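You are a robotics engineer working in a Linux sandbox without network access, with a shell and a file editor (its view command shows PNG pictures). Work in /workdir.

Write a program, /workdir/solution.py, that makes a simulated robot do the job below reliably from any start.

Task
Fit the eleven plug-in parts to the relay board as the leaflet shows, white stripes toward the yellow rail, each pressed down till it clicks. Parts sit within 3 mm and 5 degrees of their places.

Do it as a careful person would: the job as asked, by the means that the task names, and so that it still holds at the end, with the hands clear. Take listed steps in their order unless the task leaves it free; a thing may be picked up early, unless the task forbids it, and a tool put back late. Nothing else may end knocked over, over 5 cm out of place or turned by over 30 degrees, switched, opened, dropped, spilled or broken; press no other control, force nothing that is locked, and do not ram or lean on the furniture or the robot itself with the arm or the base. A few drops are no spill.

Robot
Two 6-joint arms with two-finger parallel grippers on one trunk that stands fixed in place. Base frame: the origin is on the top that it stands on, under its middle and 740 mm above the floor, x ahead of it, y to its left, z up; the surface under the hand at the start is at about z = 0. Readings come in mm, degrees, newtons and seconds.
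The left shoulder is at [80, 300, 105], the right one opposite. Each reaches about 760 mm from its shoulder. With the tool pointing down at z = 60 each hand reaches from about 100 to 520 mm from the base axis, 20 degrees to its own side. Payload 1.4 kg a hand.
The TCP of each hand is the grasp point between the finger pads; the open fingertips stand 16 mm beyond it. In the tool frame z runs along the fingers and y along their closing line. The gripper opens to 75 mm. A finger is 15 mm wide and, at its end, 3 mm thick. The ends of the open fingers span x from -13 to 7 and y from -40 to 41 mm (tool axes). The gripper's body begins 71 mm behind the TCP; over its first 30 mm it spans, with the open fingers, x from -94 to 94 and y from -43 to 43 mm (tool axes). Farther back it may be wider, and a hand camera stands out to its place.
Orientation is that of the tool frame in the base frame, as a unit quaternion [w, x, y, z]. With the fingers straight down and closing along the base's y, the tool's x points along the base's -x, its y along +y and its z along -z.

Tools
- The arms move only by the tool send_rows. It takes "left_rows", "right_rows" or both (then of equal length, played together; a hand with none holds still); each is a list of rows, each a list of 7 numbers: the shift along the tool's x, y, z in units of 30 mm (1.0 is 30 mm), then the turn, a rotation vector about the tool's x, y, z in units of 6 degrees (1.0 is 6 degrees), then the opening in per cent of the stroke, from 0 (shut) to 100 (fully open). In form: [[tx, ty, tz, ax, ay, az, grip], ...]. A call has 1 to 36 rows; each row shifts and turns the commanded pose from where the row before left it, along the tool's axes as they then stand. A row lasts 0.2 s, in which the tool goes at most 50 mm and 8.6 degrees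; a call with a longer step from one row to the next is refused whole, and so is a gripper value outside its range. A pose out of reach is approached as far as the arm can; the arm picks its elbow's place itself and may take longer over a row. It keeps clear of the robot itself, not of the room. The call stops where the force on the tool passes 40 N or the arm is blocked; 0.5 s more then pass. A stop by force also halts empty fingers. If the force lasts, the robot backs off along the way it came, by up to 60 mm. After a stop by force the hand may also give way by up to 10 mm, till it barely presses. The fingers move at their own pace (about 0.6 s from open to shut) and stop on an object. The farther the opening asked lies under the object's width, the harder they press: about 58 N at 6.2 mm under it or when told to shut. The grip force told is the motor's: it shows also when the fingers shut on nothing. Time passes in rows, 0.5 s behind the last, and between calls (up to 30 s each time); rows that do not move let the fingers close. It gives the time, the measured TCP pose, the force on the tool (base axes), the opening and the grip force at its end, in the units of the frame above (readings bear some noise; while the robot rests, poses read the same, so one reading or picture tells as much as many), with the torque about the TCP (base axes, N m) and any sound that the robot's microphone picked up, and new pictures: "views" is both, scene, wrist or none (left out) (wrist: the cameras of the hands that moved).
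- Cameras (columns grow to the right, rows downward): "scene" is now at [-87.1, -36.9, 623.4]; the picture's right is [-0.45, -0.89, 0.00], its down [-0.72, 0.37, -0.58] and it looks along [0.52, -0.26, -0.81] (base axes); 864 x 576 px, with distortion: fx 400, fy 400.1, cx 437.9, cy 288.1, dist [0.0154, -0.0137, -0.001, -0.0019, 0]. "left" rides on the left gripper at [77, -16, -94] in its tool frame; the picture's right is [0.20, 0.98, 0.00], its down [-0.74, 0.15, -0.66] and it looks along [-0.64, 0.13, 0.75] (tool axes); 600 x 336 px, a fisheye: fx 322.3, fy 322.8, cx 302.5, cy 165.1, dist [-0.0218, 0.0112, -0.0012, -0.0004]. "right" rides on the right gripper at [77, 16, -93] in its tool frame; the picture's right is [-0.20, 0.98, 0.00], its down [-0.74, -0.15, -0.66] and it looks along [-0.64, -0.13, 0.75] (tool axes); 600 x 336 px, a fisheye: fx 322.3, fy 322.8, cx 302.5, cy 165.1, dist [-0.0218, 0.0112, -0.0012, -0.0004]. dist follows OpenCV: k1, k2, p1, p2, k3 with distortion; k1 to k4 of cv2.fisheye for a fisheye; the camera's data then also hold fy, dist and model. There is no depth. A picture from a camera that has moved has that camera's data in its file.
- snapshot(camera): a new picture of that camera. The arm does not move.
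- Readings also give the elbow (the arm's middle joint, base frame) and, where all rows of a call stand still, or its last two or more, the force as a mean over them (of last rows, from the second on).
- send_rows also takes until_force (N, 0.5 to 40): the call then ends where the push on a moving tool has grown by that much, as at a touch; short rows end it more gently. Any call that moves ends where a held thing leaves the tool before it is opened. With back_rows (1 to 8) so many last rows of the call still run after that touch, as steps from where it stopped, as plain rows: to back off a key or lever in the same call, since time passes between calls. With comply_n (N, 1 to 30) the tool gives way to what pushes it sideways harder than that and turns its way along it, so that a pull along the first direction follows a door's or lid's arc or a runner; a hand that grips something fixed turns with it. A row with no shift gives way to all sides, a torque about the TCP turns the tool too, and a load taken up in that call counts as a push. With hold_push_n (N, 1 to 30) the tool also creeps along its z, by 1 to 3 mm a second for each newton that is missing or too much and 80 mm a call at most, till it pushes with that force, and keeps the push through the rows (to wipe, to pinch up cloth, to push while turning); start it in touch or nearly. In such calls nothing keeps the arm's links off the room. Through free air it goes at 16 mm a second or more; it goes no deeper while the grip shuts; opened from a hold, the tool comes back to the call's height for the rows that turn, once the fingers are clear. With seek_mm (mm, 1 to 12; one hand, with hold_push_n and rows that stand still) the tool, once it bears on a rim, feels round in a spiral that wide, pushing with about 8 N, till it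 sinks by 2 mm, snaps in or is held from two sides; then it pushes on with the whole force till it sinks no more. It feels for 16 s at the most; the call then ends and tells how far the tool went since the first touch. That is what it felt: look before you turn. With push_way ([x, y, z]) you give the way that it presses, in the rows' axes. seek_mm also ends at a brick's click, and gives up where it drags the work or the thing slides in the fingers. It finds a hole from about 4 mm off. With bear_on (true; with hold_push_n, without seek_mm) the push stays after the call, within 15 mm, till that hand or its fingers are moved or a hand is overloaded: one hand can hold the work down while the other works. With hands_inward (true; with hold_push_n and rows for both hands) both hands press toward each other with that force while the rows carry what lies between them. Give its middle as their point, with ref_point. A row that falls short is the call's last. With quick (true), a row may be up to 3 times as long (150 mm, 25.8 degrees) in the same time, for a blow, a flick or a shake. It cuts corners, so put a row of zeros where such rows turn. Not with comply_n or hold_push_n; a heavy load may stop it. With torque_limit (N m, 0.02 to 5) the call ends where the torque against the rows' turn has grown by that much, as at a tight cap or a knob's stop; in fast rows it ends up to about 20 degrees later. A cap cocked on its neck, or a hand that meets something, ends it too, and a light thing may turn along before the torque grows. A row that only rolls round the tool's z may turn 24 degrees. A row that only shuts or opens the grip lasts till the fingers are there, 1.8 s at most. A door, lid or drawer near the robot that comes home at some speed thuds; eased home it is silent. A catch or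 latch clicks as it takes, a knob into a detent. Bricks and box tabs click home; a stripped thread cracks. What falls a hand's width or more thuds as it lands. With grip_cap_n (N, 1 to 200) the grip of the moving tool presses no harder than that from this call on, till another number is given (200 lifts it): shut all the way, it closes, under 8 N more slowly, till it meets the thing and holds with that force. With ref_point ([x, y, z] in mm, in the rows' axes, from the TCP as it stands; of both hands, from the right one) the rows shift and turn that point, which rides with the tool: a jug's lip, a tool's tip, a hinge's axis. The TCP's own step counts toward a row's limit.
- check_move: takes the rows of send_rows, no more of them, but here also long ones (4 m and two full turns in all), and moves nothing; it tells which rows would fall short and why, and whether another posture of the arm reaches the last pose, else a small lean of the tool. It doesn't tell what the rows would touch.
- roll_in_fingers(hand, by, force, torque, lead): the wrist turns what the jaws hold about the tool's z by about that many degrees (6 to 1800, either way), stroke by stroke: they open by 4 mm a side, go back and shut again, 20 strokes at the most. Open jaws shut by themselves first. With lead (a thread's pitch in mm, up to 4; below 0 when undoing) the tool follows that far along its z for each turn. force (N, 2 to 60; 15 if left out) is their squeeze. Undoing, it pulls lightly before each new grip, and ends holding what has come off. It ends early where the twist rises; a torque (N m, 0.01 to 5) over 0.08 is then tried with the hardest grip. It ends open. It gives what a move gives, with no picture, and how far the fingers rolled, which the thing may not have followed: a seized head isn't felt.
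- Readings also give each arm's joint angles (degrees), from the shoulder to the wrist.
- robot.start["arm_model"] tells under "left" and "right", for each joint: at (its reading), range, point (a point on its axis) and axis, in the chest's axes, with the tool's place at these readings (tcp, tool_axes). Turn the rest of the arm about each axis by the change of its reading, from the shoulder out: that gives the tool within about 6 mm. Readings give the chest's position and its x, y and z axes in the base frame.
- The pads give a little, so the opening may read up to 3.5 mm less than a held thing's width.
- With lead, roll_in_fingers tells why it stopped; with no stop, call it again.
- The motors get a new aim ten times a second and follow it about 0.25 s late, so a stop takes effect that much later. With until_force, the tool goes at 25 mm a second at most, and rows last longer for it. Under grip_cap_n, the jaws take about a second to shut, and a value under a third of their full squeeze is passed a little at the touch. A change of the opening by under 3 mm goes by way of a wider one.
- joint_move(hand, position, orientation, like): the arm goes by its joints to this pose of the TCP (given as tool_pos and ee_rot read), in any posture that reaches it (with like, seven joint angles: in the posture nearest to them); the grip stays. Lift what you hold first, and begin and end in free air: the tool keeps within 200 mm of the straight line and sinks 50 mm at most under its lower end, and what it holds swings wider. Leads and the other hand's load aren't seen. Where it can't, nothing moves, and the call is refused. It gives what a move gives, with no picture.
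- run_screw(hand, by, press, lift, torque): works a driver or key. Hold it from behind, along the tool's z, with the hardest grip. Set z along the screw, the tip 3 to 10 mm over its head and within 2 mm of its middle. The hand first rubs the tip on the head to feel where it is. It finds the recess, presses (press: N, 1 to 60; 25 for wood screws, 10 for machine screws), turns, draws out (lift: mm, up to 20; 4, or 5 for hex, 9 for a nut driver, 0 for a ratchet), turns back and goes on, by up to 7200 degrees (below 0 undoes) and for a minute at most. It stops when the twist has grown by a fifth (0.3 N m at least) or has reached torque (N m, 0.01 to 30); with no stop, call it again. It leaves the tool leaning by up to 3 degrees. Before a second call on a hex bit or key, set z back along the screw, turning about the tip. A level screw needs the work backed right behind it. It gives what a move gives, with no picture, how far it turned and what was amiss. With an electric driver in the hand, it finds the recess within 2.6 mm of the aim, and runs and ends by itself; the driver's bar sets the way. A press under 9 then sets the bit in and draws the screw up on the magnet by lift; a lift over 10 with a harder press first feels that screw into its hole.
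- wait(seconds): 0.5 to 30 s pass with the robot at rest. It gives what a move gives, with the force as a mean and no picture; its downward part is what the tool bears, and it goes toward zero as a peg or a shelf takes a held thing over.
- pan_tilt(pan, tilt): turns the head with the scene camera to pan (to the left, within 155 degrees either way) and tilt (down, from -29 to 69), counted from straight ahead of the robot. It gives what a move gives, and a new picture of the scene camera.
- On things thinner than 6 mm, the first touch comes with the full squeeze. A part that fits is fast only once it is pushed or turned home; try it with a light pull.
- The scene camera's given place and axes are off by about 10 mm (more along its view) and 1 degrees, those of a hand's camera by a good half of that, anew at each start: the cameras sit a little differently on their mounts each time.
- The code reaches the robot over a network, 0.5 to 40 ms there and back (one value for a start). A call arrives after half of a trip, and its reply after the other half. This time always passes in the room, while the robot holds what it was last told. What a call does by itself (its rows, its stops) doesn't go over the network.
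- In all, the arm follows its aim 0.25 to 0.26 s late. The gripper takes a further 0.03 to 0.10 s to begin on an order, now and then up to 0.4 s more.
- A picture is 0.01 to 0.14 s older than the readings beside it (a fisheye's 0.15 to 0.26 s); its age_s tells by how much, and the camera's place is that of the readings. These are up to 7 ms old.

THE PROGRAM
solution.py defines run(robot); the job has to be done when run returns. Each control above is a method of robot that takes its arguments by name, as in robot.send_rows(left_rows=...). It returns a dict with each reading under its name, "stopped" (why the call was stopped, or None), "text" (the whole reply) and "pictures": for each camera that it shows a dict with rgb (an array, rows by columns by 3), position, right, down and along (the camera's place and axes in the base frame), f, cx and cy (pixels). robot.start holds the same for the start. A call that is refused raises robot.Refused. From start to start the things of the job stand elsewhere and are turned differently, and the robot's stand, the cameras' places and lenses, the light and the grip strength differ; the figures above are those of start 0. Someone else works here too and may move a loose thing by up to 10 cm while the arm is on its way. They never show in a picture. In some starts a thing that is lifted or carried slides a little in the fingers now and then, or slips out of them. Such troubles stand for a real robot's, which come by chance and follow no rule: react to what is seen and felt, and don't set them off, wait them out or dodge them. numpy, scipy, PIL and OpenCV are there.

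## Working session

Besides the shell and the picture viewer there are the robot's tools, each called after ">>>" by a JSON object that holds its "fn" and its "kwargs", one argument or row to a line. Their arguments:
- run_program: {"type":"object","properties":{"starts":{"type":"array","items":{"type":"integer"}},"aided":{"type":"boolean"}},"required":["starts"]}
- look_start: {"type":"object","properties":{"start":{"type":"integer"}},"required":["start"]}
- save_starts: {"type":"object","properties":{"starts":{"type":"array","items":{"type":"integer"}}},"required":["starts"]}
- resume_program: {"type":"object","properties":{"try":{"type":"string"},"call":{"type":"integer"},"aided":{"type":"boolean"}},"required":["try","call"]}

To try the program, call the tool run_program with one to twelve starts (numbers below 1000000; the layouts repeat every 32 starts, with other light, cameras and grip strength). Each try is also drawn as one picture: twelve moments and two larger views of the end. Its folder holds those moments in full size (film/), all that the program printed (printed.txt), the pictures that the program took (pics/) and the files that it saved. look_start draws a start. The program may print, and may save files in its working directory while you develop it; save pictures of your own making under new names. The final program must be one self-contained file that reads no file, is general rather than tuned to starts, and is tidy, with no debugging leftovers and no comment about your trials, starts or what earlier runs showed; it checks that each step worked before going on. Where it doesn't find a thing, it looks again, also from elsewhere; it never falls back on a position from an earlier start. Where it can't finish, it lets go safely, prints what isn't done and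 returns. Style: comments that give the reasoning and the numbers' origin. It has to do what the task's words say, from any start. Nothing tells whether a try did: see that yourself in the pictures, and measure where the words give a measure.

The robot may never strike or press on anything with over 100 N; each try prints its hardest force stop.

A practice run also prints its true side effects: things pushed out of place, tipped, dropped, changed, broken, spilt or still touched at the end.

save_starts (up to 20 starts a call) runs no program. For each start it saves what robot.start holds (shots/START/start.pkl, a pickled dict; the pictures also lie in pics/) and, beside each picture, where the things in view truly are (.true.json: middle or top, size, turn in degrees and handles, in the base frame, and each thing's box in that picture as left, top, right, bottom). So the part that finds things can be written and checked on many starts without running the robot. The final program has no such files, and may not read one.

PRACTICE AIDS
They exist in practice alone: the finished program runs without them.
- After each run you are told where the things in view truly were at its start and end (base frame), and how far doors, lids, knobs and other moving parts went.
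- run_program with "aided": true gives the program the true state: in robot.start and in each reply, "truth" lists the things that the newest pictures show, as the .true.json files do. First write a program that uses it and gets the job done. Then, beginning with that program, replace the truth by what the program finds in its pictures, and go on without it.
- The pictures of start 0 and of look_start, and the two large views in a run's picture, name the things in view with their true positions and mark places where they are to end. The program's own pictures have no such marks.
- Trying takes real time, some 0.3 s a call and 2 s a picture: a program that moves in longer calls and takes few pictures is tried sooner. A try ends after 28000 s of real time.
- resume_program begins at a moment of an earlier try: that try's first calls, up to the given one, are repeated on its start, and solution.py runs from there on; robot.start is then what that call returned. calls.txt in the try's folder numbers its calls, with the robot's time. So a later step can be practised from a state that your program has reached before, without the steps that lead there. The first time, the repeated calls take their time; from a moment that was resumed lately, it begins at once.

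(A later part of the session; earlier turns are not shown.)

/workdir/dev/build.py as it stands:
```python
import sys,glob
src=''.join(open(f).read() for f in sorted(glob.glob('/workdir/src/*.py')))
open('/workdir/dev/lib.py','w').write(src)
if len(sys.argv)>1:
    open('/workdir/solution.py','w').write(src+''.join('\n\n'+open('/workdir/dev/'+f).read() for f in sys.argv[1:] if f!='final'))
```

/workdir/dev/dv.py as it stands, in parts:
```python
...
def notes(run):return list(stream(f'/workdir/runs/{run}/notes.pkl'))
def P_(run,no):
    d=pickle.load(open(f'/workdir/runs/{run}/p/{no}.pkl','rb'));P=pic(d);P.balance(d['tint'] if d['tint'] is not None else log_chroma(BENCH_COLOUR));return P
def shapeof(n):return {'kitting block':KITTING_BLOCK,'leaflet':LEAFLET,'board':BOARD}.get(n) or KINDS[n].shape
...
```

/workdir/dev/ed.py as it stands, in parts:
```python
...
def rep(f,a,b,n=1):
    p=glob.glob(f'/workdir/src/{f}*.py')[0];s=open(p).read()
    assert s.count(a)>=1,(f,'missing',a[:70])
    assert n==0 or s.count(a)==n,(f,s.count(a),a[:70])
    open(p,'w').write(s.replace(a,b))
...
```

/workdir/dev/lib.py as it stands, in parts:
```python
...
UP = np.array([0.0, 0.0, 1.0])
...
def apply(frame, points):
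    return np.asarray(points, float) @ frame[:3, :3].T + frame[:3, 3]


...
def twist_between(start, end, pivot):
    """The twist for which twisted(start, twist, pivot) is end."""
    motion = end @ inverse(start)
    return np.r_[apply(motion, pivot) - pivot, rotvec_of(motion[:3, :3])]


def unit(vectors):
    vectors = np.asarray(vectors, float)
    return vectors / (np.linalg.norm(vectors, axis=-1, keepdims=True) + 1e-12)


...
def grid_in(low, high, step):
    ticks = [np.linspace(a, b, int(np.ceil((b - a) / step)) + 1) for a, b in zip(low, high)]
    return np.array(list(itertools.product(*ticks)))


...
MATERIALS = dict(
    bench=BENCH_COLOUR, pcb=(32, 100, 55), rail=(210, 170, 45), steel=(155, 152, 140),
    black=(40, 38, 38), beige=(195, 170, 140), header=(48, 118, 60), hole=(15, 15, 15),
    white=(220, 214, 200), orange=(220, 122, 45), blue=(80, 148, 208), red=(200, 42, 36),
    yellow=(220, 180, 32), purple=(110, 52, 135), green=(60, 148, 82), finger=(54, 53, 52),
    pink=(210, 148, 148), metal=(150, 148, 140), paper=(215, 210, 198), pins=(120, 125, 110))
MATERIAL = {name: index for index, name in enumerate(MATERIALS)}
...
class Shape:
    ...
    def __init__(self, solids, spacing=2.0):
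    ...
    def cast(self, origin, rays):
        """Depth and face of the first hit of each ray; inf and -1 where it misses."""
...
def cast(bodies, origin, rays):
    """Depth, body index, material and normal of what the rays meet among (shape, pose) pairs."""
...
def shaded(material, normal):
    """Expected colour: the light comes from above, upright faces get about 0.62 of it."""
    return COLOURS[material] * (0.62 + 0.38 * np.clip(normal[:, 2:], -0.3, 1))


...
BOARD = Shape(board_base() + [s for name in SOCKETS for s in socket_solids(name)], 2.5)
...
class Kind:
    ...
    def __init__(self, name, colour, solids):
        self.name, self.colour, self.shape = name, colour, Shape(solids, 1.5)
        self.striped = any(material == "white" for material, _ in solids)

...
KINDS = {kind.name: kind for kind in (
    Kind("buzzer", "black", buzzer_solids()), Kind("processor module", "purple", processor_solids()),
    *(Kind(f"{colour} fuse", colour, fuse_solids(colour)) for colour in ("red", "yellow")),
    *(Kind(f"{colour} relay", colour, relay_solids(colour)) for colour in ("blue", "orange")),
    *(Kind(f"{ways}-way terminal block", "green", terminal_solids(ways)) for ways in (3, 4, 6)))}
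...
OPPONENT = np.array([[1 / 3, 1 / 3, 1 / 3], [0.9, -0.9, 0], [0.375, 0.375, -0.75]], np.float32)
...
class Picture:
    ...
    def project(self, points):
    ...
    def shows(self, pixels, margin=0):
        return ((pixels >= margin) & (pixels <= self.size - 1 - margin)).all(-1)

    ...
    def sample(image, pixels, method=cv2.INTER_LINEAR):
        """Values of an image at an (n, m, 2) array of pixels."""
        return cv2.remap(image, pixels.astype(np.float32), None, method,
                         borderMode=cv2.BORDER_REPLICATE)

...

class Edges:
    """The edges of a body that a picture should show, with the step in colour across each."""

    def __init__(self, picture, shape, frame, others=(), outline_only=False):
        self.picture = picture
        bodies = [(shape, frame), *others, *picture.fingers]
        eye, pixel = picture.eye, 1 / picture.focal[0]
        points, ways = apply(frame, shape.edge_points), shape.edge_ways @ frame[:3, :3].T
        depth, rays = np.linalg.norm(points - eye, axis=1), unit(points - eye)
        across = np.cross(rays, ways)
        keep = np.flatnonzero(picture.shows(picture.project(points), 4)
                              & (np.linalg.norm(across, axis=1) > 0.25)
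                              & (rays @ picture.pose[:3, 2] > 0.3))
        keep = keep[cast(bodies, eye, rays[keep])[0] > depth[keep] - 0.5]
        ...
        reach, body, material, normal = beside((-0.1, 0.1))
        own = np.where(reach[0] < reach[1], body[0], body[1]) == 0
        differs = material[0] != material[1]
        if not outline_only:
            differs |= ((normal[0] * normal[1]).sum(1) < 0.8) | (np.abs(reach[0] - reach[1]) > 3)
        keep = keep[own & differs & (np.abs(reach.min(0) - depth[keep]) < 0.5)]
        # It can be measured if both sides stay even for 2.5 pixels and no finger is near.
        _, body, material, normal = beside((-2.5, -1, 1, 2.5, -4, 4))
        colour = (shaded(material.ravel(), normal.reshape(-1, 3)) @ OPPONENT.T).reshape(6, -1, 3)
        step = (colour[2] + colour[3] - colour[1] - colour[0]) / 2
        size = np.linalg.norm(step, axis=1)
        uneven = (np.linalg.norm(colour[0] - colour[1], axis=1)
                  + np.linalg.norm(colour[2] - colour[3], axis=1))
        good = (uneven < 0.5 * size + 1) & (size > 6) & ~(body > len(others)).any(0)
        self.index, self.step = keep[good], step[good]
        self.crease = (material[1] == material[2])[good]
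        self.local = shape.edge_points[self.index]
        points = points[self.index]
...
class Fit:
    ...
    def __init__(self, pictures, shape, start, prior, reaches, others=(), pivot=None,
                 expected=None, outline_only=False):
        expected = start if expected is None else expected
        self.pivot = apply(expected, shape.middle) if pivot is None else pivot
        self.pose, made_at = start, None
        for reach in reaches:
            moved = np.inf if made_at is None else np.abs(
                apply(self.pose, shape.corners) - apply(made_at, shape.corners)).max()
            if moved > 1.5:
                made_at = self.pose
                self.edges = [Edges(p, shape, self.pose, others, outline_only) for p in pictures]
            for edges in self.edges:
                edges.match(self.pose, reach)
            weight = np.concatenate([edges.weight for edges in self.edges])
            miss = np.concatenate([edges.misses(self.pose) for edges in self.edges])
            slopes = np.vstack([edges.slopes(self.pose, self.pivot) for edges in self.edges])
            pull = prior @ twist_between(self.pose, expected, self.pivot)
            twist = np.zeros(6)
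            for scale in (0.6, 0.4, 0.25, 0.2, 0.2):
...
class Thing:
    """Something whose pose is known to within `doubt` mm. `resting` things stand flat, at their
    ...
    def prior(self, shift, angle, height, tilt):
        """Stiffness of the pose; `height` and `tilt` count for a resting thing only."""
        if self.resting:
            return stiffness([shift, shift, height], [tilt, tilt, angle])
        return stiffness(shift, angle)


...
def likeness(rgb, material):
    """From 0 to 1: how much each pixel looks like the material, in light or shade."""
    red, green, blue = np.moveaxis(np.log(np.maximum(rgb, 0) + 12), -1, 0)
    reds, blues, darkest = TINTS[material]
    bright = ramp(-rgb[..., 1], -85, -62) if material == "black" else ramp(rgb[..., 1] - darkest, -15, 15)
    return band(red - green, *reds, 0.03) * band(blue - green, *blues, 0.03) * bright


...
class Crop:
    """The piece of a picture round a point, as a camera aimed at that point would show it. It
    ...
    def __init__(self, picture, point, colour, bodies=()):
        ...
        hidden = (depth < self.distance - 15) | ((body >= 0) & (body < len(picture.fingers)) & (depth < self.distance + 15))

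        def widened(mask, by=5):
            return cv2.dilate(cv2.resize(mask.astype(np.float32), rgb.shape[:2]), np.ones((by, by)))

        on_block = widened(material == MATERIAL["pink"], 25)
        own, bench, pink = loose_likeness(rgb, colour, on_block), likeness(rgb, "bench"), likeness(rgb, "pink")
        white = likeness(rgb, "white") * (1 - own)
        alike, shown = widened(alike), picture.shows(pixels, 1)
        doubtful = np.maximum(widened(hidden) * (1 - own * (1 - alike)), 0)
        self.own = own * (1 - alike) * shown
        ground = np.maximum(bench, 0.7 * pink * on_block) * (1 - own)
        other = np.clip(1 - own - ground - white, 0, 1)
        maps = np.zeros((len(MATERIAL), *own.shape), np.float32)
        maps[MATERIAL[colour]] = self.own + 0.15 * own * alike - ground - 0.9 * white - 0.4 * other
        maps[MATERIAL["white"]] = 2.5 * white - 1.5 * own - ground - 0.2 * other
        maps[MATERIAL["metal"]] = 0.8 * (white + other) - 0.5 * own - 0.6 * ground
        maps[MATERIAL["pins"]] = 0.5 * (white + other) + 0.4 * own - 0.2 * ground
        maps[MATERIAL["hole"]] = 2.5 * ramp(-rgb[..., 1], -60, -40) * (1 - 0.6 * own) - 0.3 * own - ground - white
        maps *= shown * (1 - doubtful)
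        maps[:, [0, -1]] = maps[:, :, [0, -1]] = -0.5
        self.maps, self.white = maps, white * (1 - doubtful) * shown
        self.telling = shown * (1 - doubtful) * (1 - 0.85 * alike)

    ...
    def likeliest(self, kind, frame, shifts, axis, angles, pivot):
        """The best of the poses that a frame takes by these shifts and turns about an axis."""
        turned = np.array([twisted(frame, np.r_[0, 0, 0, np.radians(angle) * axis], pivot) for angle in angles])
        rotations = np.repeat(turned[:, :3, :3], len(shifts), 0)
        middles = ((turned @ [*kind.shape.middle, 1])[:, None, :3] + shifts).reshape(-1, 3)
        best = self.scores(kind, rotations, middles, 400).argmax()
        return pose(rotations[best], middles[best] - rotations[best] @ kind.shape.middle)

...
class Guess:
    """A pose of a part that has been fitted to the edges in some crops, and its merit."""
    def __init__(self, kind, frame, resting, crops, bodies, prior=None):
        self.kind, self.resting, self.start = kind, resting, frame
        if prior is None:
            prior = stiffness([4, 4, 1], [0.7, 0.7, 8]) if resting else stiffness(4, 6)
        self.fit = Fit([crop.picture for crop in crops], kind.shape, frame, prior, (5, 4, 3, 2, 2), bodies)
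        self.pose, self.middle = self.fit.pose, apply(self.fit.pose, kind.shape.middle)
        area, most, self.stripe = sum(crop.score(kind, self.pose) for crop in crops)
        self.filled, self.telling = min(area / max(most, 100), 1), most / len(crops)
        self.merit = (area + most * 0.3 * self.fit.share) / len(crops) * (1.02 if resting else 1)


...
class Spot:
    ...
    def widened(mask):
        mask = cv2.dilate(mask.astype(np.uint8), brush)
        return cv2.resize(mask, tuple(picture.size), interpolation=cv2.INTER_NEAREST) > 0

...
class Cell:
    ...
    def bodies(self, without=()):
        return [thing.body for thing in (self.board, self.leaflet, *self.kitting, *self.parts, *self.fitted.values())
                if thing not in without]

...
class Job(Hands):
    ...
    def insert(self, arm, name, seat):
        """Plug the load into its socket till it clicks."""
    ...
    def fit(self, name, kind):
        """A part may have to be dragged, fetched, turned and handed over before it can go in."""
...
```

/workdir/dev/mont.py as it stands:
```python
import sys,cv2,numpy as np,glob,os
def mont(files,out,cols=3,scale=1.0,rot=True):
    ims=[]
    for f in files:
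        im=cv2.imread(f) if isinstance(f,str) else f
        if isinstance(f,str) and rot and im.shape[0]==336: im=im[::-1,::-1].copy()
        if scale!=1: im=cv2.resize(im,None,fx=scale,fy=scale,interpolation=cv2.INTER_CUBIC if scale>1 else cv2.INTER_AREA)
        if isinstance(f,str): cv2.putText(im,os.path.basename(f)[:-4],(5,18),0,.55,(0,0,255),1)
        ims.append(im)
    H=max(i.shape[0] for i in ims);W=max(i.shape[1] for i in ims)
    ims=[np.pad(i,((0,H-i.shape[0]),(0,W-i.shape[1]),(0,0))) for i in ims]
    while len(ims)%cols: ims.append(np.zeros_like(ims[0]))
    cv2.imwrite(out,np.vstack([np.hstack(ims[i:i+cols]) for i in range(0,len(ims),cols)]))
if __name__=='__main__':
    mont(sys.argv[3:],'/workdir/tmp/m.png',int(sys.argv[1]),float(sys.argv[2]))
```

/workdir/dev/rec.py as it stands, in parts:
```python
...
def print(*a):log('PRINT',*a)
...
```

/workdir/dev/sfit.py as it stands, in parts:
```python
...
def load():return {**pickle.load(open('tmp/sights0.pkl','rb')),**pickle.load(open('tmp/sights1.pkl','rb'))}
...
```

```bash
cd /workdir; grep -n "BENCH_COLOUR\|def likeness\|def loose_likeness\|def shaded\|def ramp" src/*.py; sed -n '/^BENCH_COLOUR/,$p' src/10_geometry.py | head -80; sed -n '/def likeness/,/^def [a-km-z]/p' src/50_find.py
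```

```text
src/10_geometry.py:108:# Colours of surfaces that face up, in pictures balanced so that the bench has BENCH_COLOUR.
src/10_geometry.py:110:BENCH_COLOUR = np.array([116.0, 134.0, 142.0])
src/10_geometry.py:112:    bench=BENCH_COLOUR, pcb=(32, 100, 55), rail=(210, 170, 45), steel=(155, 152, 140),
src/10_geometry.py:215:def shaded(material, normal):
src/30_picture.py:78:        chroma = chroma[np.abs(chroma - log_chroma(BENCH_COLOUR)).max(1) < 0.25]
src/30_picture.py:88:        """Scale the colours so that the bench gets BENCH_COLOUR. A camera keeps its tint, but
src/30_picture.py:94:        self.rgb = self.raw * (BENCH_COLOUR / seen).astype(np.float32)
src/50_find.py:4:def ramp(value, low, high):
src/50_find.py:23:def likeness(rgb, material):
src/50_find.py:31:def loose_likeness(rgb, colour, on_block=0.0):
src/60_cell.py:51:        picture.balance(log_chroma(BENCH_COLOUR) if tint is None else tint)
BENCH_COLOUR = np.array([116.0, 134.0, 142.0])
MATERIALS = dict(
    bench=BENCH_COLOUR, pcb=(32, 100, 55), rail=(210, 170, 45), steel=(155, 152, 140),
    black=(40, 38, 38), beige=(195, 170, 140), header=(48, 118, 60), hole=(15, 15, 15),
    white=(220, 214, 200), orange=(220, 122, 45), blue=(80, 148, 208), red=(200, 42, 36),
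    yellow=(220, 180, 32), purple=(110, 52, 135), green=(60, 148, 82), finger=(54, 53, 52),
    pink=(210, 148, 148), metal=(150, 148, 140), paper=(215, 210, 198), pins=(120, 125, 110))
MATERIAL = {name: index for index, name in enumerate(MATERIALS)}
COLOURS = np.array(list(MATERIALS.values()), float)


def box(material, xs, ys, zs):
    return material, np.array(list(itertools.product(xs, ys, zs)), float)


def span(middle, half):
    return middle - half, middle + half


def cylinder(material, x, y, radius, zs, sides=12):
    angles = (np.arange(sides) + 0.5) * 2 * np.pi / sides
    return material, np.array([[x + radius * np.cos(a), y + radius * np.sin(a), z]
                               for a in angles for z in zs])


class Shape:
    """A union of convex solids, each given as (material, corner points)."""

    def __init__(self, solids, spacing=2.0):
        self.solids = solids
        self.corners = np.vstack([points for _, points in solids])
        planes, lines, count = [], [], 0
        for _, points in solids:
            facets = ConvexHull(points).equations
            repeated = np.tril(np.abs(facets[:, None] - facets).max(2) < 1e-4, -1).any(1)
            planes.append(facets[~repeated])
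            touches = (np.abs(points @ planes[-1][:, :3].T + planes[-1][:, 3]) < 1e-4) * 1
            lines.append(count + np.argwhere(np.tril(touches @ touches.T >= 2, -1)))
            count += len(points)
        sizes = [len(faces) for faces in planes]
        self.planes = np.vstack(planes)
        self.first = np.cumsum([0] + sizes[:-1])
        self.faces = self.first[:, None] + np.minimum(np.arange(max(sizes)),
                                                      np.array(sizes)[:, None] - 1)
        self.material = np.repeat([MATERIAL[name] for name, _ in solids], sizes)
        self.middles = np.array([(p.max(0) + p.min(0)) / 2 for _, p in solids])
        self.radii = np.array([np.linalg.norm(p - middle, axis=1).max() + 0.1
                               for (_, p), middle in zip(solids, self.middles)])
        self.low, self.high = self.corners.min(0), self.corners.max(0)
        self.middle = (self.low + self.high) / 2
        self.hull = self.corners[ConvexHull(self.corners).vertices]
        self._sample_edges(np.vstack(lines), spacing)

    def _sample_edges(self, lines, spacing):
        """Points along the edges; long edges get them up to three times as far apart."""
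        lengths = np.linalg.norm(self.corners[lines[:, 1]] - self.corners[lines[:, 0]], axis=1)
        counts = (lengths / np.clip(lengths / 25, spacing, 3 * spacing)).astype(int)
        counts = np.where(lengths < 1.2, 0, np.maximum(counts, 1))
        ends = np.repeat(lines, counts, axis=0)
        share = np.concatenate([(np.arange(n) + 0.5) / max(n, 1) for n in counts])[:, None]
        points = self.corners[ends[:, 0]] * (1 - share) + self.corners[ends[:, 1]] * share
        outside = self.distance(points) > -1e-3
        self.edge_ends, self.edge_share = ends[outside], share[outside]
        self.edge_points = points[outside]
        self.edge_ways = unit(self.corners[ends[:, 1]] - self.corners[ends[:, 0]])[outside]

    def distance(self, points):
        """Distance of points from the shape (a lower bound); negative inside."""
        heights = self.planes[:, :3] @ points.T + self.planes[:, 3:]
        return heights[self.faces].max(1).min(0)

    def cast(self, origin, rays):
        """Depth and face of the first hit of each ray; inf and -1 where it misses."""
        depth, face = np.full(len(rays), np.inf), np.full(len(rays), -1)
        toward = self.middles - origin
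        ray, solid = np.nonzero(np.maximum(rays @ toward.T, 0) ** 2
                                > (toward ** 2).sum(1) - self.radii ** 2)
        if len(ray):
            heights = self.planes[:, :3] @ origin + self.planes[:, 3]
            planes = self.faces[solid]
def likeness(rgb, material):
    """From 0 to 1: how much each pixel looks like the material, in light or shade."""
    red, green, blue = np.moveaxis(np.log(np.maximum(rgb, 0) + 12), -1, 0)
    reds, blues, darkest = TINTS[material]
    bright = ramp(-rgb[..., 1], -85, -62) if material == "black" else ramp(rgb[..., 1] - darkest, -15, 15)
    return band(red - green, *reds, 0.03) * band(blue - green, *blues, 0.03) * bright


def loose_likeness(rgb, colour, on_block=0.0):
    """Where a lamp is mirrored in a part, its colour is washed out to half or less. Red then
    looks like the kitting blocks' pink, which tells nothing where a block is behind it."""
    lifted = np.maximum(rgb, 0) + 12
    grey, pink = lifted.mean(-1, keepdims=True), likeness(rgb, "pink")
    pale = np.maximum(likeness(grey * (lifted / grey) ** 2.2 - 12, colour) * (colour != "black"), pink * (colour == "red"))
    return np.maximum(likeness(rgb, colour), 0.6 * pale * (1 - likeness(rgb, "bench")) * (1 - on_block * pink))


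def lay_template(picture, patches, low, high, yaws, cell):
    """Score a flat pattern at every place between the corners `low` and `high` and at every
    yaw. A patch is (material, z, weight, rectangles). Gives the scores, xs and ys."""
    half = int(max(np.hypot(max(map(abs, xs)), max(map(abs, ys)))
                   for *_, rectangles in patches for xs, ys in rectangles) / cell) + 1
    xs, ys = (np.arange(a - half * cell, b + half * cell + 1e-6, cell) for a, b in zip(low, high))
    grid = np.stack(np.meshgrid(xs, ys, indexing="ij"), -1)
    maps = []
    for material, z, _, _ in patches:
        points = np.dstack([grid, np.full(grid.shape[:2], z)])
        pixels = picture.project(points)
        seen = picture.shows(pixels)
        if picture.fingers:
            rays = unit(points - picture.eye).reshape(-1, 3)
            seen &= cast(picture.fingers, picture.eye, rays)[1].reshape(seen.shape) < 0
        likely = likeness(Picture.sample(picture.rgb, pixels), material)
        maps.append(np.where(seen, likely - 0.3, 0).astype(np.float32))
    local = np.stack(np.meshgrid(*[np.arange(-half, half + 1) * cell] * 2, indexing="ij"), -1)
    scores = []
    for yaw in yaws:
        x, y = np.moveaxis(local @ about_z(yaw)[:2, :2], -1, 0)
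        score = 0
        for (_, _, weight, rectangles), seen in zip(patches, maps):
            mask = sum(ramp(np.minimum(x - xa, xb - x), -cell / 2, cell / 2)
                       * ramp(np.minimum(y - ya, yb - y), -cell / 2, cell / 2)
                       for (xa, xb), (ya, yb) in rectangles).astype(np.float32)
            score = score + weight * cv2.matchTemplate(seen, mask / mask.sum(), cv2.TM_CCORR)
        scores.append(score)
    return np.array(scores), xs[half:-half], ys[half:-half]


def best_laid(scores, xs, ys, yaws):
```

```bash
cd /workdir; sed -n 1,24p src/50_find.py; sed -n '/^def cast/,$p' src/10_geometry.py; cat tmp/c5.py; ls dev tmp | tr '\n' ' '; du -sh runs; ls runs | tr '\n' ' '
```

```text
# ------------------------------------------------------------------ finding the fixtures

def ramp(value, low, high):
    return np.clip((value - low) / (high - low), 0, 1)


def band(value, low, high, soft):
    return ramp(np.minimum(value - low, high - value), -soft, soft)


# Ranges of log(red / green) and of log(blue / green), and the least green value.
TINTS = {"pcb": ((-3, -0.42), (-3, -0.2), 0), "rail": ((-0.03, 0.38), (-3, -0.55), 0),
         "pink": ((0.17, 0.5), (-0.08, 0.12), 35), "beige": ((0.02, 0.35), (-0.4, -0.09), 40),
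         "bench": ((-0.22, -0.07), (-0.02, 0.14), 42), "paper": ((-0.04, 0.12), (-0.2, 0.0), 100),
         "sign": ((-3, -0.6), (0.25, 3), 0), "white": ((-0.12, 0.16), (-0.25, 0.03), 120),
         "orange": ((0.3, 0.65), (-3, -0.35), 0), "yellow": ((0.0, 0.3), (-3, -0.55), 30),
         "red": ((0.6, 3), (-0.35, 0.1), 0), "purple": ((0.08, 0.7), (0.26, 3), 0),
         "blue": ((-0.7, -0.28), (0.16, 0.5), 25), "green": ((-3, -0.36), (-0.65, -0.19), 0),
         "black": ((-0.1, 0.16), (-0.16, 0.1), -20)}


def likeness(rgb, material):
    """From 0 to 1: how much each pixel looks like the material, in light or shade."""
def cast(bodies, origin, rays):
    """Depth, body index, material and normal of what the rays meet among (shape, pose) pairs."""
    depth, body = np.full(len(rays), 1e5), np.full(len(rays), -1)
    material, normal = np.full(len(rays), MATERIAL["bench"]), np.tile(UP, (len(rays), 1))
    for index, (shape, frame) in enumerate(bodies):
        rotation = frame[:3, :3]
        reach, face = shape.cast((origin - frame[:3, 3]) @ rotation, rays @ rotation)
        nearer = np.flatnonzero(reach < depth)
        depth[nearer], body[nearer] = reach[nearer], index
        material[nearer] = shape.material[face[nearer]]
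        normal[nearer] = shape.planes[face[nearer], :3] @ rotation.T
    return depth, body, material, normal


def shaded(material, normal):
    """Expected colour: the light comes from above, upright faces get about 0.62 of it."""
    return COLOURS[material] * (0.62 + 0.38 * np.clip(normal[:, 2:], -0.3, 1))

import sys;sys.path.insert(0,'/workdir/dev')
from dv import *
K57=np.array([1,1,1,57.3,57.3,57.3])
k=KINDS['buzzer']
Ps=[P_('021_start26',n) for n in (35,36,37,38)]
c=load_state('021_26/state34.pkl')[0]
for a in ((0,1),(0,1,2),(1,2,3)):
    g=locate([k],[Ps[i] for i in a],np.array([184.,-280,12]),c.bodies(),c.ground)
    print(a,[(int(heading_of(q.pose[:,0])),round(q.filled,2),round(q.fit.share,2),int(q.merit),int(q.stripe)) for q in g[:4]],is_clear(g,len(a)))
ims=[]
for run in sorted(glob.glob('runs/021_start*')):
    run=run[5:]
    N=[n for n in notes(run) if n[3]=='load' and n[4]=='buzzer']
    st=sorted(glob.glob(f'runs/{run}/state*.pkl'),key=lambda s:int(s.split('state')[1][:-4]))[0]
    for no,p,tool,what,kn,T in N[:3]:
        P=P_(run,no);P.pose=p;P.tool=tool;P.fingers=[(P.finger_shape,tool)]
        h=Hands.__new__(Hands);h.bodies=lambda:[(shapeof(n),T) for n,T in P.things]+[(BOARD,P.board)]
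        L=Load(k,inverse(tool)@T,19.5);b=L.in_tool;r=h.sight_load(P,L)
        print(run,no,r,twist_between(b,L.in_tool,np.array([0,0,8.]))*K57)
        if run=='021_start0':ims.append(show(P,[outline(P,k.shape,tool@L.in_tool)],3,(P.project(apply(T,k.shape.middle)),70)))
cv2.imwrite('tmp/m.png',np.hstack(ims))
dev: ba2.py ba_board.py ba_fing.py ba_parts.py base0.py bench_locate.py boards.pkl build.py cases.py ds.py dv.py ed.py eng0.py exp1.py exp10.py exp11.py exp12.py exp2.py exp22.py exp3.py exp4.py exp5.py exp6.py exp7.py exp8.py exp9.py exp_fr.py exp_res.py exp_rp.py fake.py kfit.py lag.py lg.sh lib.py lib_old.py mont.py plans.py rec.py replay8.py res.sh see.py sfit.py sights.py smoke.py  tmp: a.py a1.py a2.py a3.py a4.py a5.py a6.py b1.py b2.py b3.py b4.py b5.py b6.py b7.py ba.pkl ba2.pkl boards.pkl c1.py c2.py c3.py c4.py c5.py c6.py cal1.py cal2.py cal3.py cal4.py cases.pkl d1.py d2.py d3.py d4.py d5.py d6.py e.py e1.py e2.py e3.py f g1.py init.pkl m.png m0.png m1.png m2.png m3.png parts.pkl plans.txt probes.pkl probes_all.pkl self.pkl sight17.pkl sights.pkl sights0.pkl sights1.pkl smoke src_v1 t1.py t2.py t3.py t4.py 5.4G	runs
002_start1 004_start0 005_start0 006_start0 007_start3 007_start7 008_start1 008_start18 008_start2 008_start21 008_start31 008_start6 009_start0 009_start7 009_start9 010_start7 010_start9 011_start0 011_start17 012_start0 013_start0 014_start18 014_start21 014_start29 014_start30 015_start1 015_start17 016_start0 016_start1 016_start2 016_start26 016_start4 016_start5 017_start1 017_start4 017_start5 018_start4 019_start26 020_start26 021_start0 021_start18 021_start21 021_start26 021_start29 021_start30 022_start0 023_start21 024_start29 025_start30 026_start10 026_start13 026_start15 026_start19 026_start32 026_start53 027_start10 027_start13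 027_start15 027_start19 027_start32 027_start53 028_start13 029_start19 030_start19 031_start19 032_start19 
```

```bash
cd /workdir; export OMP_NUM_THREADS=1 OPENBLAS_NUM_THREADS=1; cat dev/bench_locate.py | head -50; cat > dev/bench_recheck.py <<'E'
# recheck on all recorded close pictures -> tmp/rc_<tag>.pkl
import sys;sys.path.insert(0,'/workdir/dev')
from dv import *
out={};runs=sorted(glob.glob('runs/027_*')+glob.glob('runs/021_*'))+sys.argv[2:]
for run in runs:
    run=run[5:];N={n[0]:n for n in notes(run) if n[3]=='part'}
    for no in range(1,len(glob.glob(f'runs/{run}/p/*'))+1):
        d=pickle.load(open(f'runs/{run}/p/{no}.pkl','rb'))
        if d['by'][-2:][0] not in('reach_for','set_down') or d['by'][-1]!='snap':continue
        P=P_(run,no);aim=apply(P.tool,(0,0,45));L=[(n,T) for n,T in P.things if n in KINDS]
        if not L:continue
        n,T=min(L,key=lambda e:np.linalg.norm(apply(e[1],KINDS[e[0]].shape.middle)-aim));k=KINDS[n]
        if np.linalg.norm(apply(T,k.shape.middle)-aim)>60:continue
        if no in N:P.pose=N[no][1];P.tool=N[no][2];P.fingers=[(P.finger_shape,P.tool)]
        part=Thing(k,k.shape,T,True,1);bodies=[(shapeof(m),U) for m,U in P.things if U is not T]+[(BOARD,P.board)]
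        crop=Crop(P,part.middle,k.colour,bodies)
        moved=crop.likeliest(k,T,grid_in((-12,-12,0),(12,12,0),2),UP,(-6,0,6),part.middle)
        g=max((Guess(k,s,True,[crop],bodies,part.prior(2.5,3,1.2,.7)) for s in(T,moved)),key=lambda g:g.filled+1.5*g.fit.share)
        out[run,no]=(n,g.filled,g.fit.share,g.pose,no in N)
pickle.dump(out,open(f'tmp/rc_{sys.argv[1]}.pkl','wb'));print(len(out))
E
time python3 dev/bench_recheck.py a
```

```text
import sys;sys.path.insert(0,'/workdir/dev')
from dv import *
import lib_old
cases=pickle.load(open('tmp/cases.pkl','rb'));cases.append(dict(cases[[ (c['run'],c['last']) for c in cases].index(('021_start26',38))],last=36))
step=int(sys.argv[1]);T=np.zeros(2);better=worse=0
for c in cases[::-1][::step]:
    Ps=[P_(c['run'],n) for n in(c['last']-1,c['last'])];P=Ps[-1]
    cell=Cell.__new__(Cell);cell.board=Thing('b',BOARD,P.board);cell.kitting=[Thing(n,KITTING_BLOCK,t) for n,t in P.things if n=='kitting block']
    bodies=[(BOARD,P.board)]+[(shapeof(n),t) for n,t in P.things]
    sp=[s for s in coloured_patches(P,bodies,cell.ground) if s.colour==c['colour'] and np.linalg.norm(s.middle-c['found'][0])<45]
    if not sp:continue
    pt=min(sp,key=lambda s:np.linalg.norm(s.middle-c['found'][0])).middle;R=[]
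    for i,L in enumerate((lib_old,lib)):
        ks=[k for k in KINDS.values() if k.colour==c['colour']];[k.aspects for k in ks];t=time.process_time()
        g=L.locate(ks,Ps,pt,bodies,cell.ground);T[i]+=time.process_time()-t;R.append(g)
    m=[g[0].merit if g else 0 for g in R]
    better+=m[1]>1.04*m[0];worse+=m[0]>1.04*m[1]
    if max(m)>1.04*min(m) or bool(R[1]) and not is_clear(R[1],2):print(c['run'],c['last'],c['kind'],np.round(m),[bool(g) and bool(is_clear(g,2)) for g in R],flush=True)
print(better,worse,T)
359
real	0m49.228s
user	0m37.029s
sys	0m1.939s
```

```bash
cd /workdir; export OMP_NUM_THREADS=1 OPENBLAS_NUM_THREADS=1; cp dev/lib.py dev/lib_old.py; cat dev/ed.py; python3 - <<'E'
import sys;sys.path.insert(0,'/workdir/dev')
from ed import *
rep('30','''    def __init__(self, picture, shape, frame, others=(), outline_only=False):
        self.picture = picture
''','''    def __init__(self, picture, shape, frame, others=(), outline_only=False, glossy=None):
        self.picture = picture
''')
rep('30','''        colour = (shaded(material.ravel(), normal.reshape(-1, 3)) @ OPPONENT.T).reshape(6, -1, 3)
''','''        colour = shaded(material, normal)
        glare = glare_on(picture, bodies, glossy) if glossy else None
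        if glare is not None:
            colour[(body == 0) & (material == MATERIAL[glossy]) & (normal[..., 2] > 0.8)] = glare
        colour = colour @ OPPONENT.T
''')
rep('30','''class Edges:
''','''def glare_on(picture, bodies, material):
    """The colour of the first body's top, if a lamp that is mirrored in it has washed it out."""
    shape, frame = bodies[0]
    points = apply(frame, 0.4 * shape.middle + 0.6 * shape.edge_points[::4])
    _, body, met, normal = cast(bodies, picture.eye, unit(points - picture.eye))
    points = points[(body == 0) & (met == MATERIAL[material]) & (normal[:, 2] > 0.8)]
    if len(points) < 6:
        return None
    seen = np.median(picture.sample(picture.rgb, picture.project(points[None]))[0], 0)
    washed = seen.min() / seen.max() > min(MATERIALS[material]) / max(MATERIALS[material]) + 0.15
    return seen if washed and likeness(seen, "bench") < 0.5 else None


class Edges:
''')
rep('30','''                 expected=None, outline_only=False):''','''                 expected=None, **options):''')
rep('30','''self.pose, others, outline_only) for p''','''self.pose, others, **options) for p''')
rep('10','normal[:, 2:], -0.3, 1))','normal[..., 2:], -0.3, 1))')
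rep('52','''(5, 4, 3, 2, 2), bodies)''','''(5, 4, 3, 2, 2), bodies,
                       glossy=kind.colour)''')
rep('52','''        alike, shown = widened(alike), picture.shows(pixels, 1)
''','''        # White that is wider than any stripe (5 mm) is a lamp mirrored in the part, unless paper or
        # steel is behind it, or it may be the processor's heat sink.
        glare = cv2.morphologyEx(white, cv2.MORPH_OPEN, np.ones((13, 13))) * (colour != "purple")
        glare *= 1 - widened(np.isin(material, [MATERIAL["paper"], MATERIAL["steel"]]), 9)
        alike, shown = widened(alike), picture.shows(pixels, 1)
''')
rep('52','''- ground - 0.9 * white - 0.4 * other
        maps[MATERIAL["white"]] = 2.5 * white - 1.5 * own - ground - 0.2 * other
''','''- ground - 0.9 * white + 1.5 * glare - 0.4 * other
        maps[MATERIAL["white"]] = 2.5 * white - 1.9 * glare - 1.5 * own - ground - 0.2 * other
''')
rep('52','maps, white * (1 - doubtful) * shown','maps, (white - glare) * (1 - doubtful) * shown')
E
python3 dev/build.py rec.py; grep -n "outline_only\|Fit(" src/*.py | cut -c1-160; python3 dev/bench_recheck.py b; cat > tmp/e4.py <<'E'
import sys;sys.path.insert(0,'/workdir/dev')
from dv import *
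A,B=(pickle.load(open(f'tmp/rc_{t}.pkl','rb')) for t in sys.argv[1:3])
for k in A:
    a,b=A[k],B[k];sa,sb=a[1]+1.5*a[2],b[1]+1.5*b[2];tw=twist_between(a[3],b[3],apply(a[3],KINDS[a[0]].shape.middle))*[1,1,1,57,57,57]
    if abs(sa-sb)>.15 or sb<1.4 or b[2]<.35 or np.abs(tw).max()>1:print(k,a[0],'%.2f/%.2f -> %.2f/%.2f'%(a[1],a[2],b[1],b[2]),a[4],tw.round(1))
E
python3 tmp/e4.py a b
```

```text
import re,glob
def rep(f,a,b,n=1):
    p=glob.glob(f'/workdir/src/{f}*.py')[0];s=open(p).read()
    assert s.count(a)>=1,(f,'missing',a[:70])
    assert n==0 or s.count(a)==n,(f,s.count(a),a[:70])
    open(p,'w').write(s.replace(a,b))
def between(f,start,end,b):
    "replace from start up to (not including) end"
    p=glob.glob(f'/workdir/src/{f}*.py')[0];s=open(p).read()
    assert s.count(start)==1,(f,s.count(start),start)
    i=s.index(start);j=len(s) if end is None else s.index(end,i+len(start))
    open(p,'w').write(s[:i]+b+s[j:])
src/30_picture.py:116:    def __init__(self, picture, shape, frame, others=(), outline_only=False, glossy=None):
src/30_picture.py:137:        if not outline_only:
src/50_find.py:123:    edges = Edges(picture, shape, frame, outline_only=True)
src/50_find.py:131:    fit = Fit([picture], shape, start, stiffness(8, 0.7), (10, 7, 5, 3, 2, 2), pivot=picture.eye,
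src/50_find.py:132:              outline_only=True)
src/52_locate.py:168:        self.fit = Fit([crop.picture for crop in crops], kind.shape, frame, prior, (5, 4, 3, 2, 2), bodies,
src/60_cell.py:65:            fit = Fit([picture], BOARD, self.board.pose, stiffness(5, 1), (10, 7, 4, 2, 2), self.bodies([self.board]))
src/60_cell.py:218:        fit = Fit([picture], BOARD, self.board.pose, stiffness(25, 2), (5, 4, 3, 2, 2))
src/60_cell.py:243:        fit = Fit([picture], BOARD, self.board.pose, prior, (6, 4, 2, 2), others)
src/60_cell.py:247:            again = Fit([picture], BOARD, frame, prior, (16, 12, 9, 6, 4, 3, 2, 2), others)
src/64_inventory.py:59:        fit = Fit([picture], thing.shape, thing.pose, thing.prior(thing.doubt, 0.3 * thing.doubt, 1, 0.3),
src/64_inventory.py:172:            fit = Fit([picture], part.shape, part.pose, stiffness(3, 2), (6, 4, 3, 2, 2), self.bodies())
src/82_job.py:169:        fit = Fit([picture], BOARD, self.board.pose, stiffness(2.5, 0.8), (8, 5, 3, 2, 2), others,
359
('021_start0', 64) yellow fuse 0.32/0.58 -> 0.32/0.69 False [-0.3  0.  -0.3 -0.   0.   0. ]
('021_start0', 70) yellow fuse 0.55/0.65 -> 0.55/0.77 True [-0.1 -0.1 -1.1  0.1 -0.   0. ]
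('021_start18', 260) 6-way terminal block 0.97/0.39 -> 0.95/0.26 True [ 0.4  0.5 -0.3 -0.  -0.  -0.3]
('021_start18', 269) 6-way terminal block 0.97/0.59 -> 0.98/0.86 True [-0.1  0.1 -0.1 -0.1  0.  -0.2]
('021_start21', 37) processor module 0.76/0.68 -> 0.66/0.58 True [-1.  -0.5 -0.3  0.6 -0.3  0.1]
('021_start21', 180) 6-way terminal block 0.95/0.33 -> 0.95/0.33 True [ 0. -0.  0.  0.  0.  0.]
('021_start21', 257) 6-way terminal block 0.98/0.34 -> 0.98/0.34 True [-0.  0. -0. -0. -0.  0.]
('021_start26', 139) 6-way terminal block 0.91/0.34 -> 0.91/0.34 True [0. 0. 0. 0. 0. 0.]
('021_start26', 151) 6-way terminal block 0.80/0.41 -> 0.80/0.38 True [-0.2 -0.4 -0.5 -0.  -0.   0.1]
('021_start26', 157) 6-way terminal block 0.53/0.46 -> 0.53/0.55 True [-0.  -0.3 -0.1 -0.3 -0.2  0.6]
('021_start26', 171) 6-way terminal block 0.54/0.44 -> 0.54/0.46 False [-0.1 -0.1 -0.1  0.   0.  -0. ]
('021_start26', 206) 6-way terminal block 0.92/0.64 -> 0.90/0.54 True [ 0.1  0.1  0.3  0.  -0.1 -0.2]
('021_start26', 217) 6-way terminal block 0.95/0.67 -> 0.95/0.50 True [-0.  -0.   0.   0.  -0.2 -0.4]
('021_start26', 218) 6-way terminal block 0.93/0.66 -> 0.93/0.54 True [-0.  -0.1  0.2  0.  -0.2 -0.5]
('021_start29', 49) red fuse -0.95/0.00 -> -0.95/0.00 False [-0.  0. -0.  0.  0. -0.]
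('021_start30', 61) yellow fuse 0.76/0.80 -> 0.76/0.85 True [-0.  -0.1 -1.2  0.   0.  -0.1]
('021_start30', 98) blue relay 0.81/0.79 -> 0.82/0.40 True [ 0.1  0.2  0.2  0.1  0.1 -0.7]
('027_start10', 71) blue relay 0.89/0.34 -> 0.89/0.34 True [0. 0. 0. 0. 0. 0.]
('027_start13', 54) yellow fuse 0.72/0.80 -> 0.73/0.91 True [ 0.   0.2 -1.1 -0.   0.   0.1]
('027_start15', 134) blue relay 0.35/0.35 -> 0.34/0.27 False [ 0.3 -0.1 -0.1  0.2  0.2  0.9]
('027_start15', 139) blue relay 0.65/0.70 -> 0.63/0.66 True [-1.  -1.5  1.  -0.1 -0.1 -1.2]
('027_start15', 154) blue relay 0.62/0.59 -> 0.64/0.63 True [-0.5  0.  -0.2 -0.2  0.1 -1.2]
('027_start19', 47) red fuse 0.28/0.29 -> 0.27/0.58 False [-0.1 -0.3  0.4 -0.   0.   0.2]
('027_start19', 54) red fuse 0.42/0.29 -> 0.42/0.56 False [-0.3 -0.4  0.3  0.   0.   0.6]
('027_start19', 66) red fuse -0.26/0.25 -> 0.43/0.58 False [-0.1 -0.7 -1.1  0.   0.1  0.1]
('027_start19', 73) red fuse 0.06/0.28 -> 0.39/0.59 False [-0.2 -0.4 -0.4  0.   0.  -0.1]
('027_start19', 108) blue relay 0.57/0.72 -> 0.57/0.93 True [-0.1  0.1 -1.3  0.1  0.  -0.3]
('027_start19', 197) blue relay 0.76/0.32 -> 0.76/0.32 True [ 0.  0. -0.  0.  0.  0.]
('027_start19', 205) blue relay 0.77/0.37 -> 0.77/0.37 True [ 0.  0. -0.  0.  0.  0.]
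('027_start19', 230) 6-way terminal block 0.51/0.24 -> 0.54/0.74 False [-0.7  1.   2.6 -0.2 -0.1 -0.1]
('027_start19', 236) 6-way terminal block 0.55/0.25 -> 0.58/0.71 False [-0.6  0.9  2.4 -0.1 -0.1 -0.6]
('027_start19', 242) 6-way terminal block 0.91/0.30 -> 0.91/0.30 True [-0.  0. -0.  0.  0.  0.]
('027_start19', 245) 6-way terminal block 0.85/0.34 -> 0.85/0.34 True [0. 0. 0. 0. 0. 0.]
('027_start19', 249) 6-way terminal block 0.98/0.51 -> 0.98/0.66 True [-0.1  0.   0.6  0.   0.   0.1]
('027_start19', 250) 6-way terminal block 0.97/0.56 -> 0.97/0.68 True [-0.  -0.   0.3  0.   0.   0. ]
('027_start19', 254) 6-way terminal block 0.43/0.14 -> 0.43/0.14 False [0. 0. 0. 0. 0. 0.]
('027_start19', 259) 6-way terminal block 0.98/0.33 -> 0.98/0.33 True [ 0.  0. -0.  0.  0.  0.]
('027_start19', 265) 4-way terminal block 0.89/0.50 -> 0.89/0.60 True [ 0.  -0.1 -0.2  0.1  0.  -0.1]
('027_start32', 63) yellow fuse 0.81/0.37 -> 0.81/0.37 True [ 0. -0.  0.  0.  0.  0.]
('027_start32', 67) yellow fuse 0.46/0.66 -> 0.46/0.79 True [-0.3 -0.1 -1.9  0.1 -0.1 -0.1]
('027_start32', 70) yellow fuse 0.47/0.63 -> 0.47/0.75 True [-0.3 -0.1 -1.6  0.1 -0.1 -0.1]
('027_start32', 71) yellow fuse 0.56/0.75 -> 0.56/0.78 True [-0.1 -0.1 -1.6  0.1 -0.   0.1]
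('027_start32', 81) blue relay 1.00/0.41 -> 1.00/0.46 True [ 0.7 -0.5 -1.1  0.2  0.7 -0.5]
('027_start53', 36) processor module 0.91/0.72 -> 0.78/0.69 True [-1.3 -0.6 -0.4  0.   0.1 -0. ]
```

```bash
cd /workdir; ls; wc -l src/*; cat dev/ed.py; cat dev/build.py
```

```text
dev
pics
runs
shots
solution.py
src
start0
tmp
   218 src/10_geometry.py
    71 src/20_models.py
   124 src/22_parts.py
   237 src/30_picture.py
   277 src/40_arm.py
   138 src/44_survey.py
   200 src/46_room.py
   134 src/50_find.py
   204 src/52_locate.py
    59 src/54_spot.py
   274 src/60_cell.py
   196 src/64_inventory.py
   131 src/70_grasp.py
   107 src/72_rough.py
    69 src/74_plan.py
   217 src/78_hands.py
   357 src/82_job.py
  3013 total
import re,glob
def rep(f,a,b,n=1):
    p=glob.glob(f'/workdir/src/{f}*.py')[0];s=open(p).read()
    assert s.count(a)>=1,(f,'missing',a[:70])
    assert n==0 or s.count(a)==n,(f,s.count(a),a[:70])
    open(p,'w').write(s.replace(a,b))
def between(f,start,end,b):
    "replace from start up to (not including) end"
    p=glob.glob(f'/workdir/src/{f}*.py')[0];s=open(p).read()
    assert s.count(start)==1,(f,s.count(start),start)
    i=s.index(start);j=len(s) if end is None else s.index(end,i+len(start))
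    open(p,'w').write(s[:i]+b+s[j:])
import sys,glob
src=''.join(open(f).read() for f in sorted(glob.glob('/workdir/src/*.py')))
open('/workdir/dev/lib.py','w').write(src)
if len(sys.argv)>1:
    open('/workdir/solution.py','w').write(src+''.join('\n\n'+open('/workdir/dev/'+f).read() for f in sys.argv[1:] if f!='final'))
```

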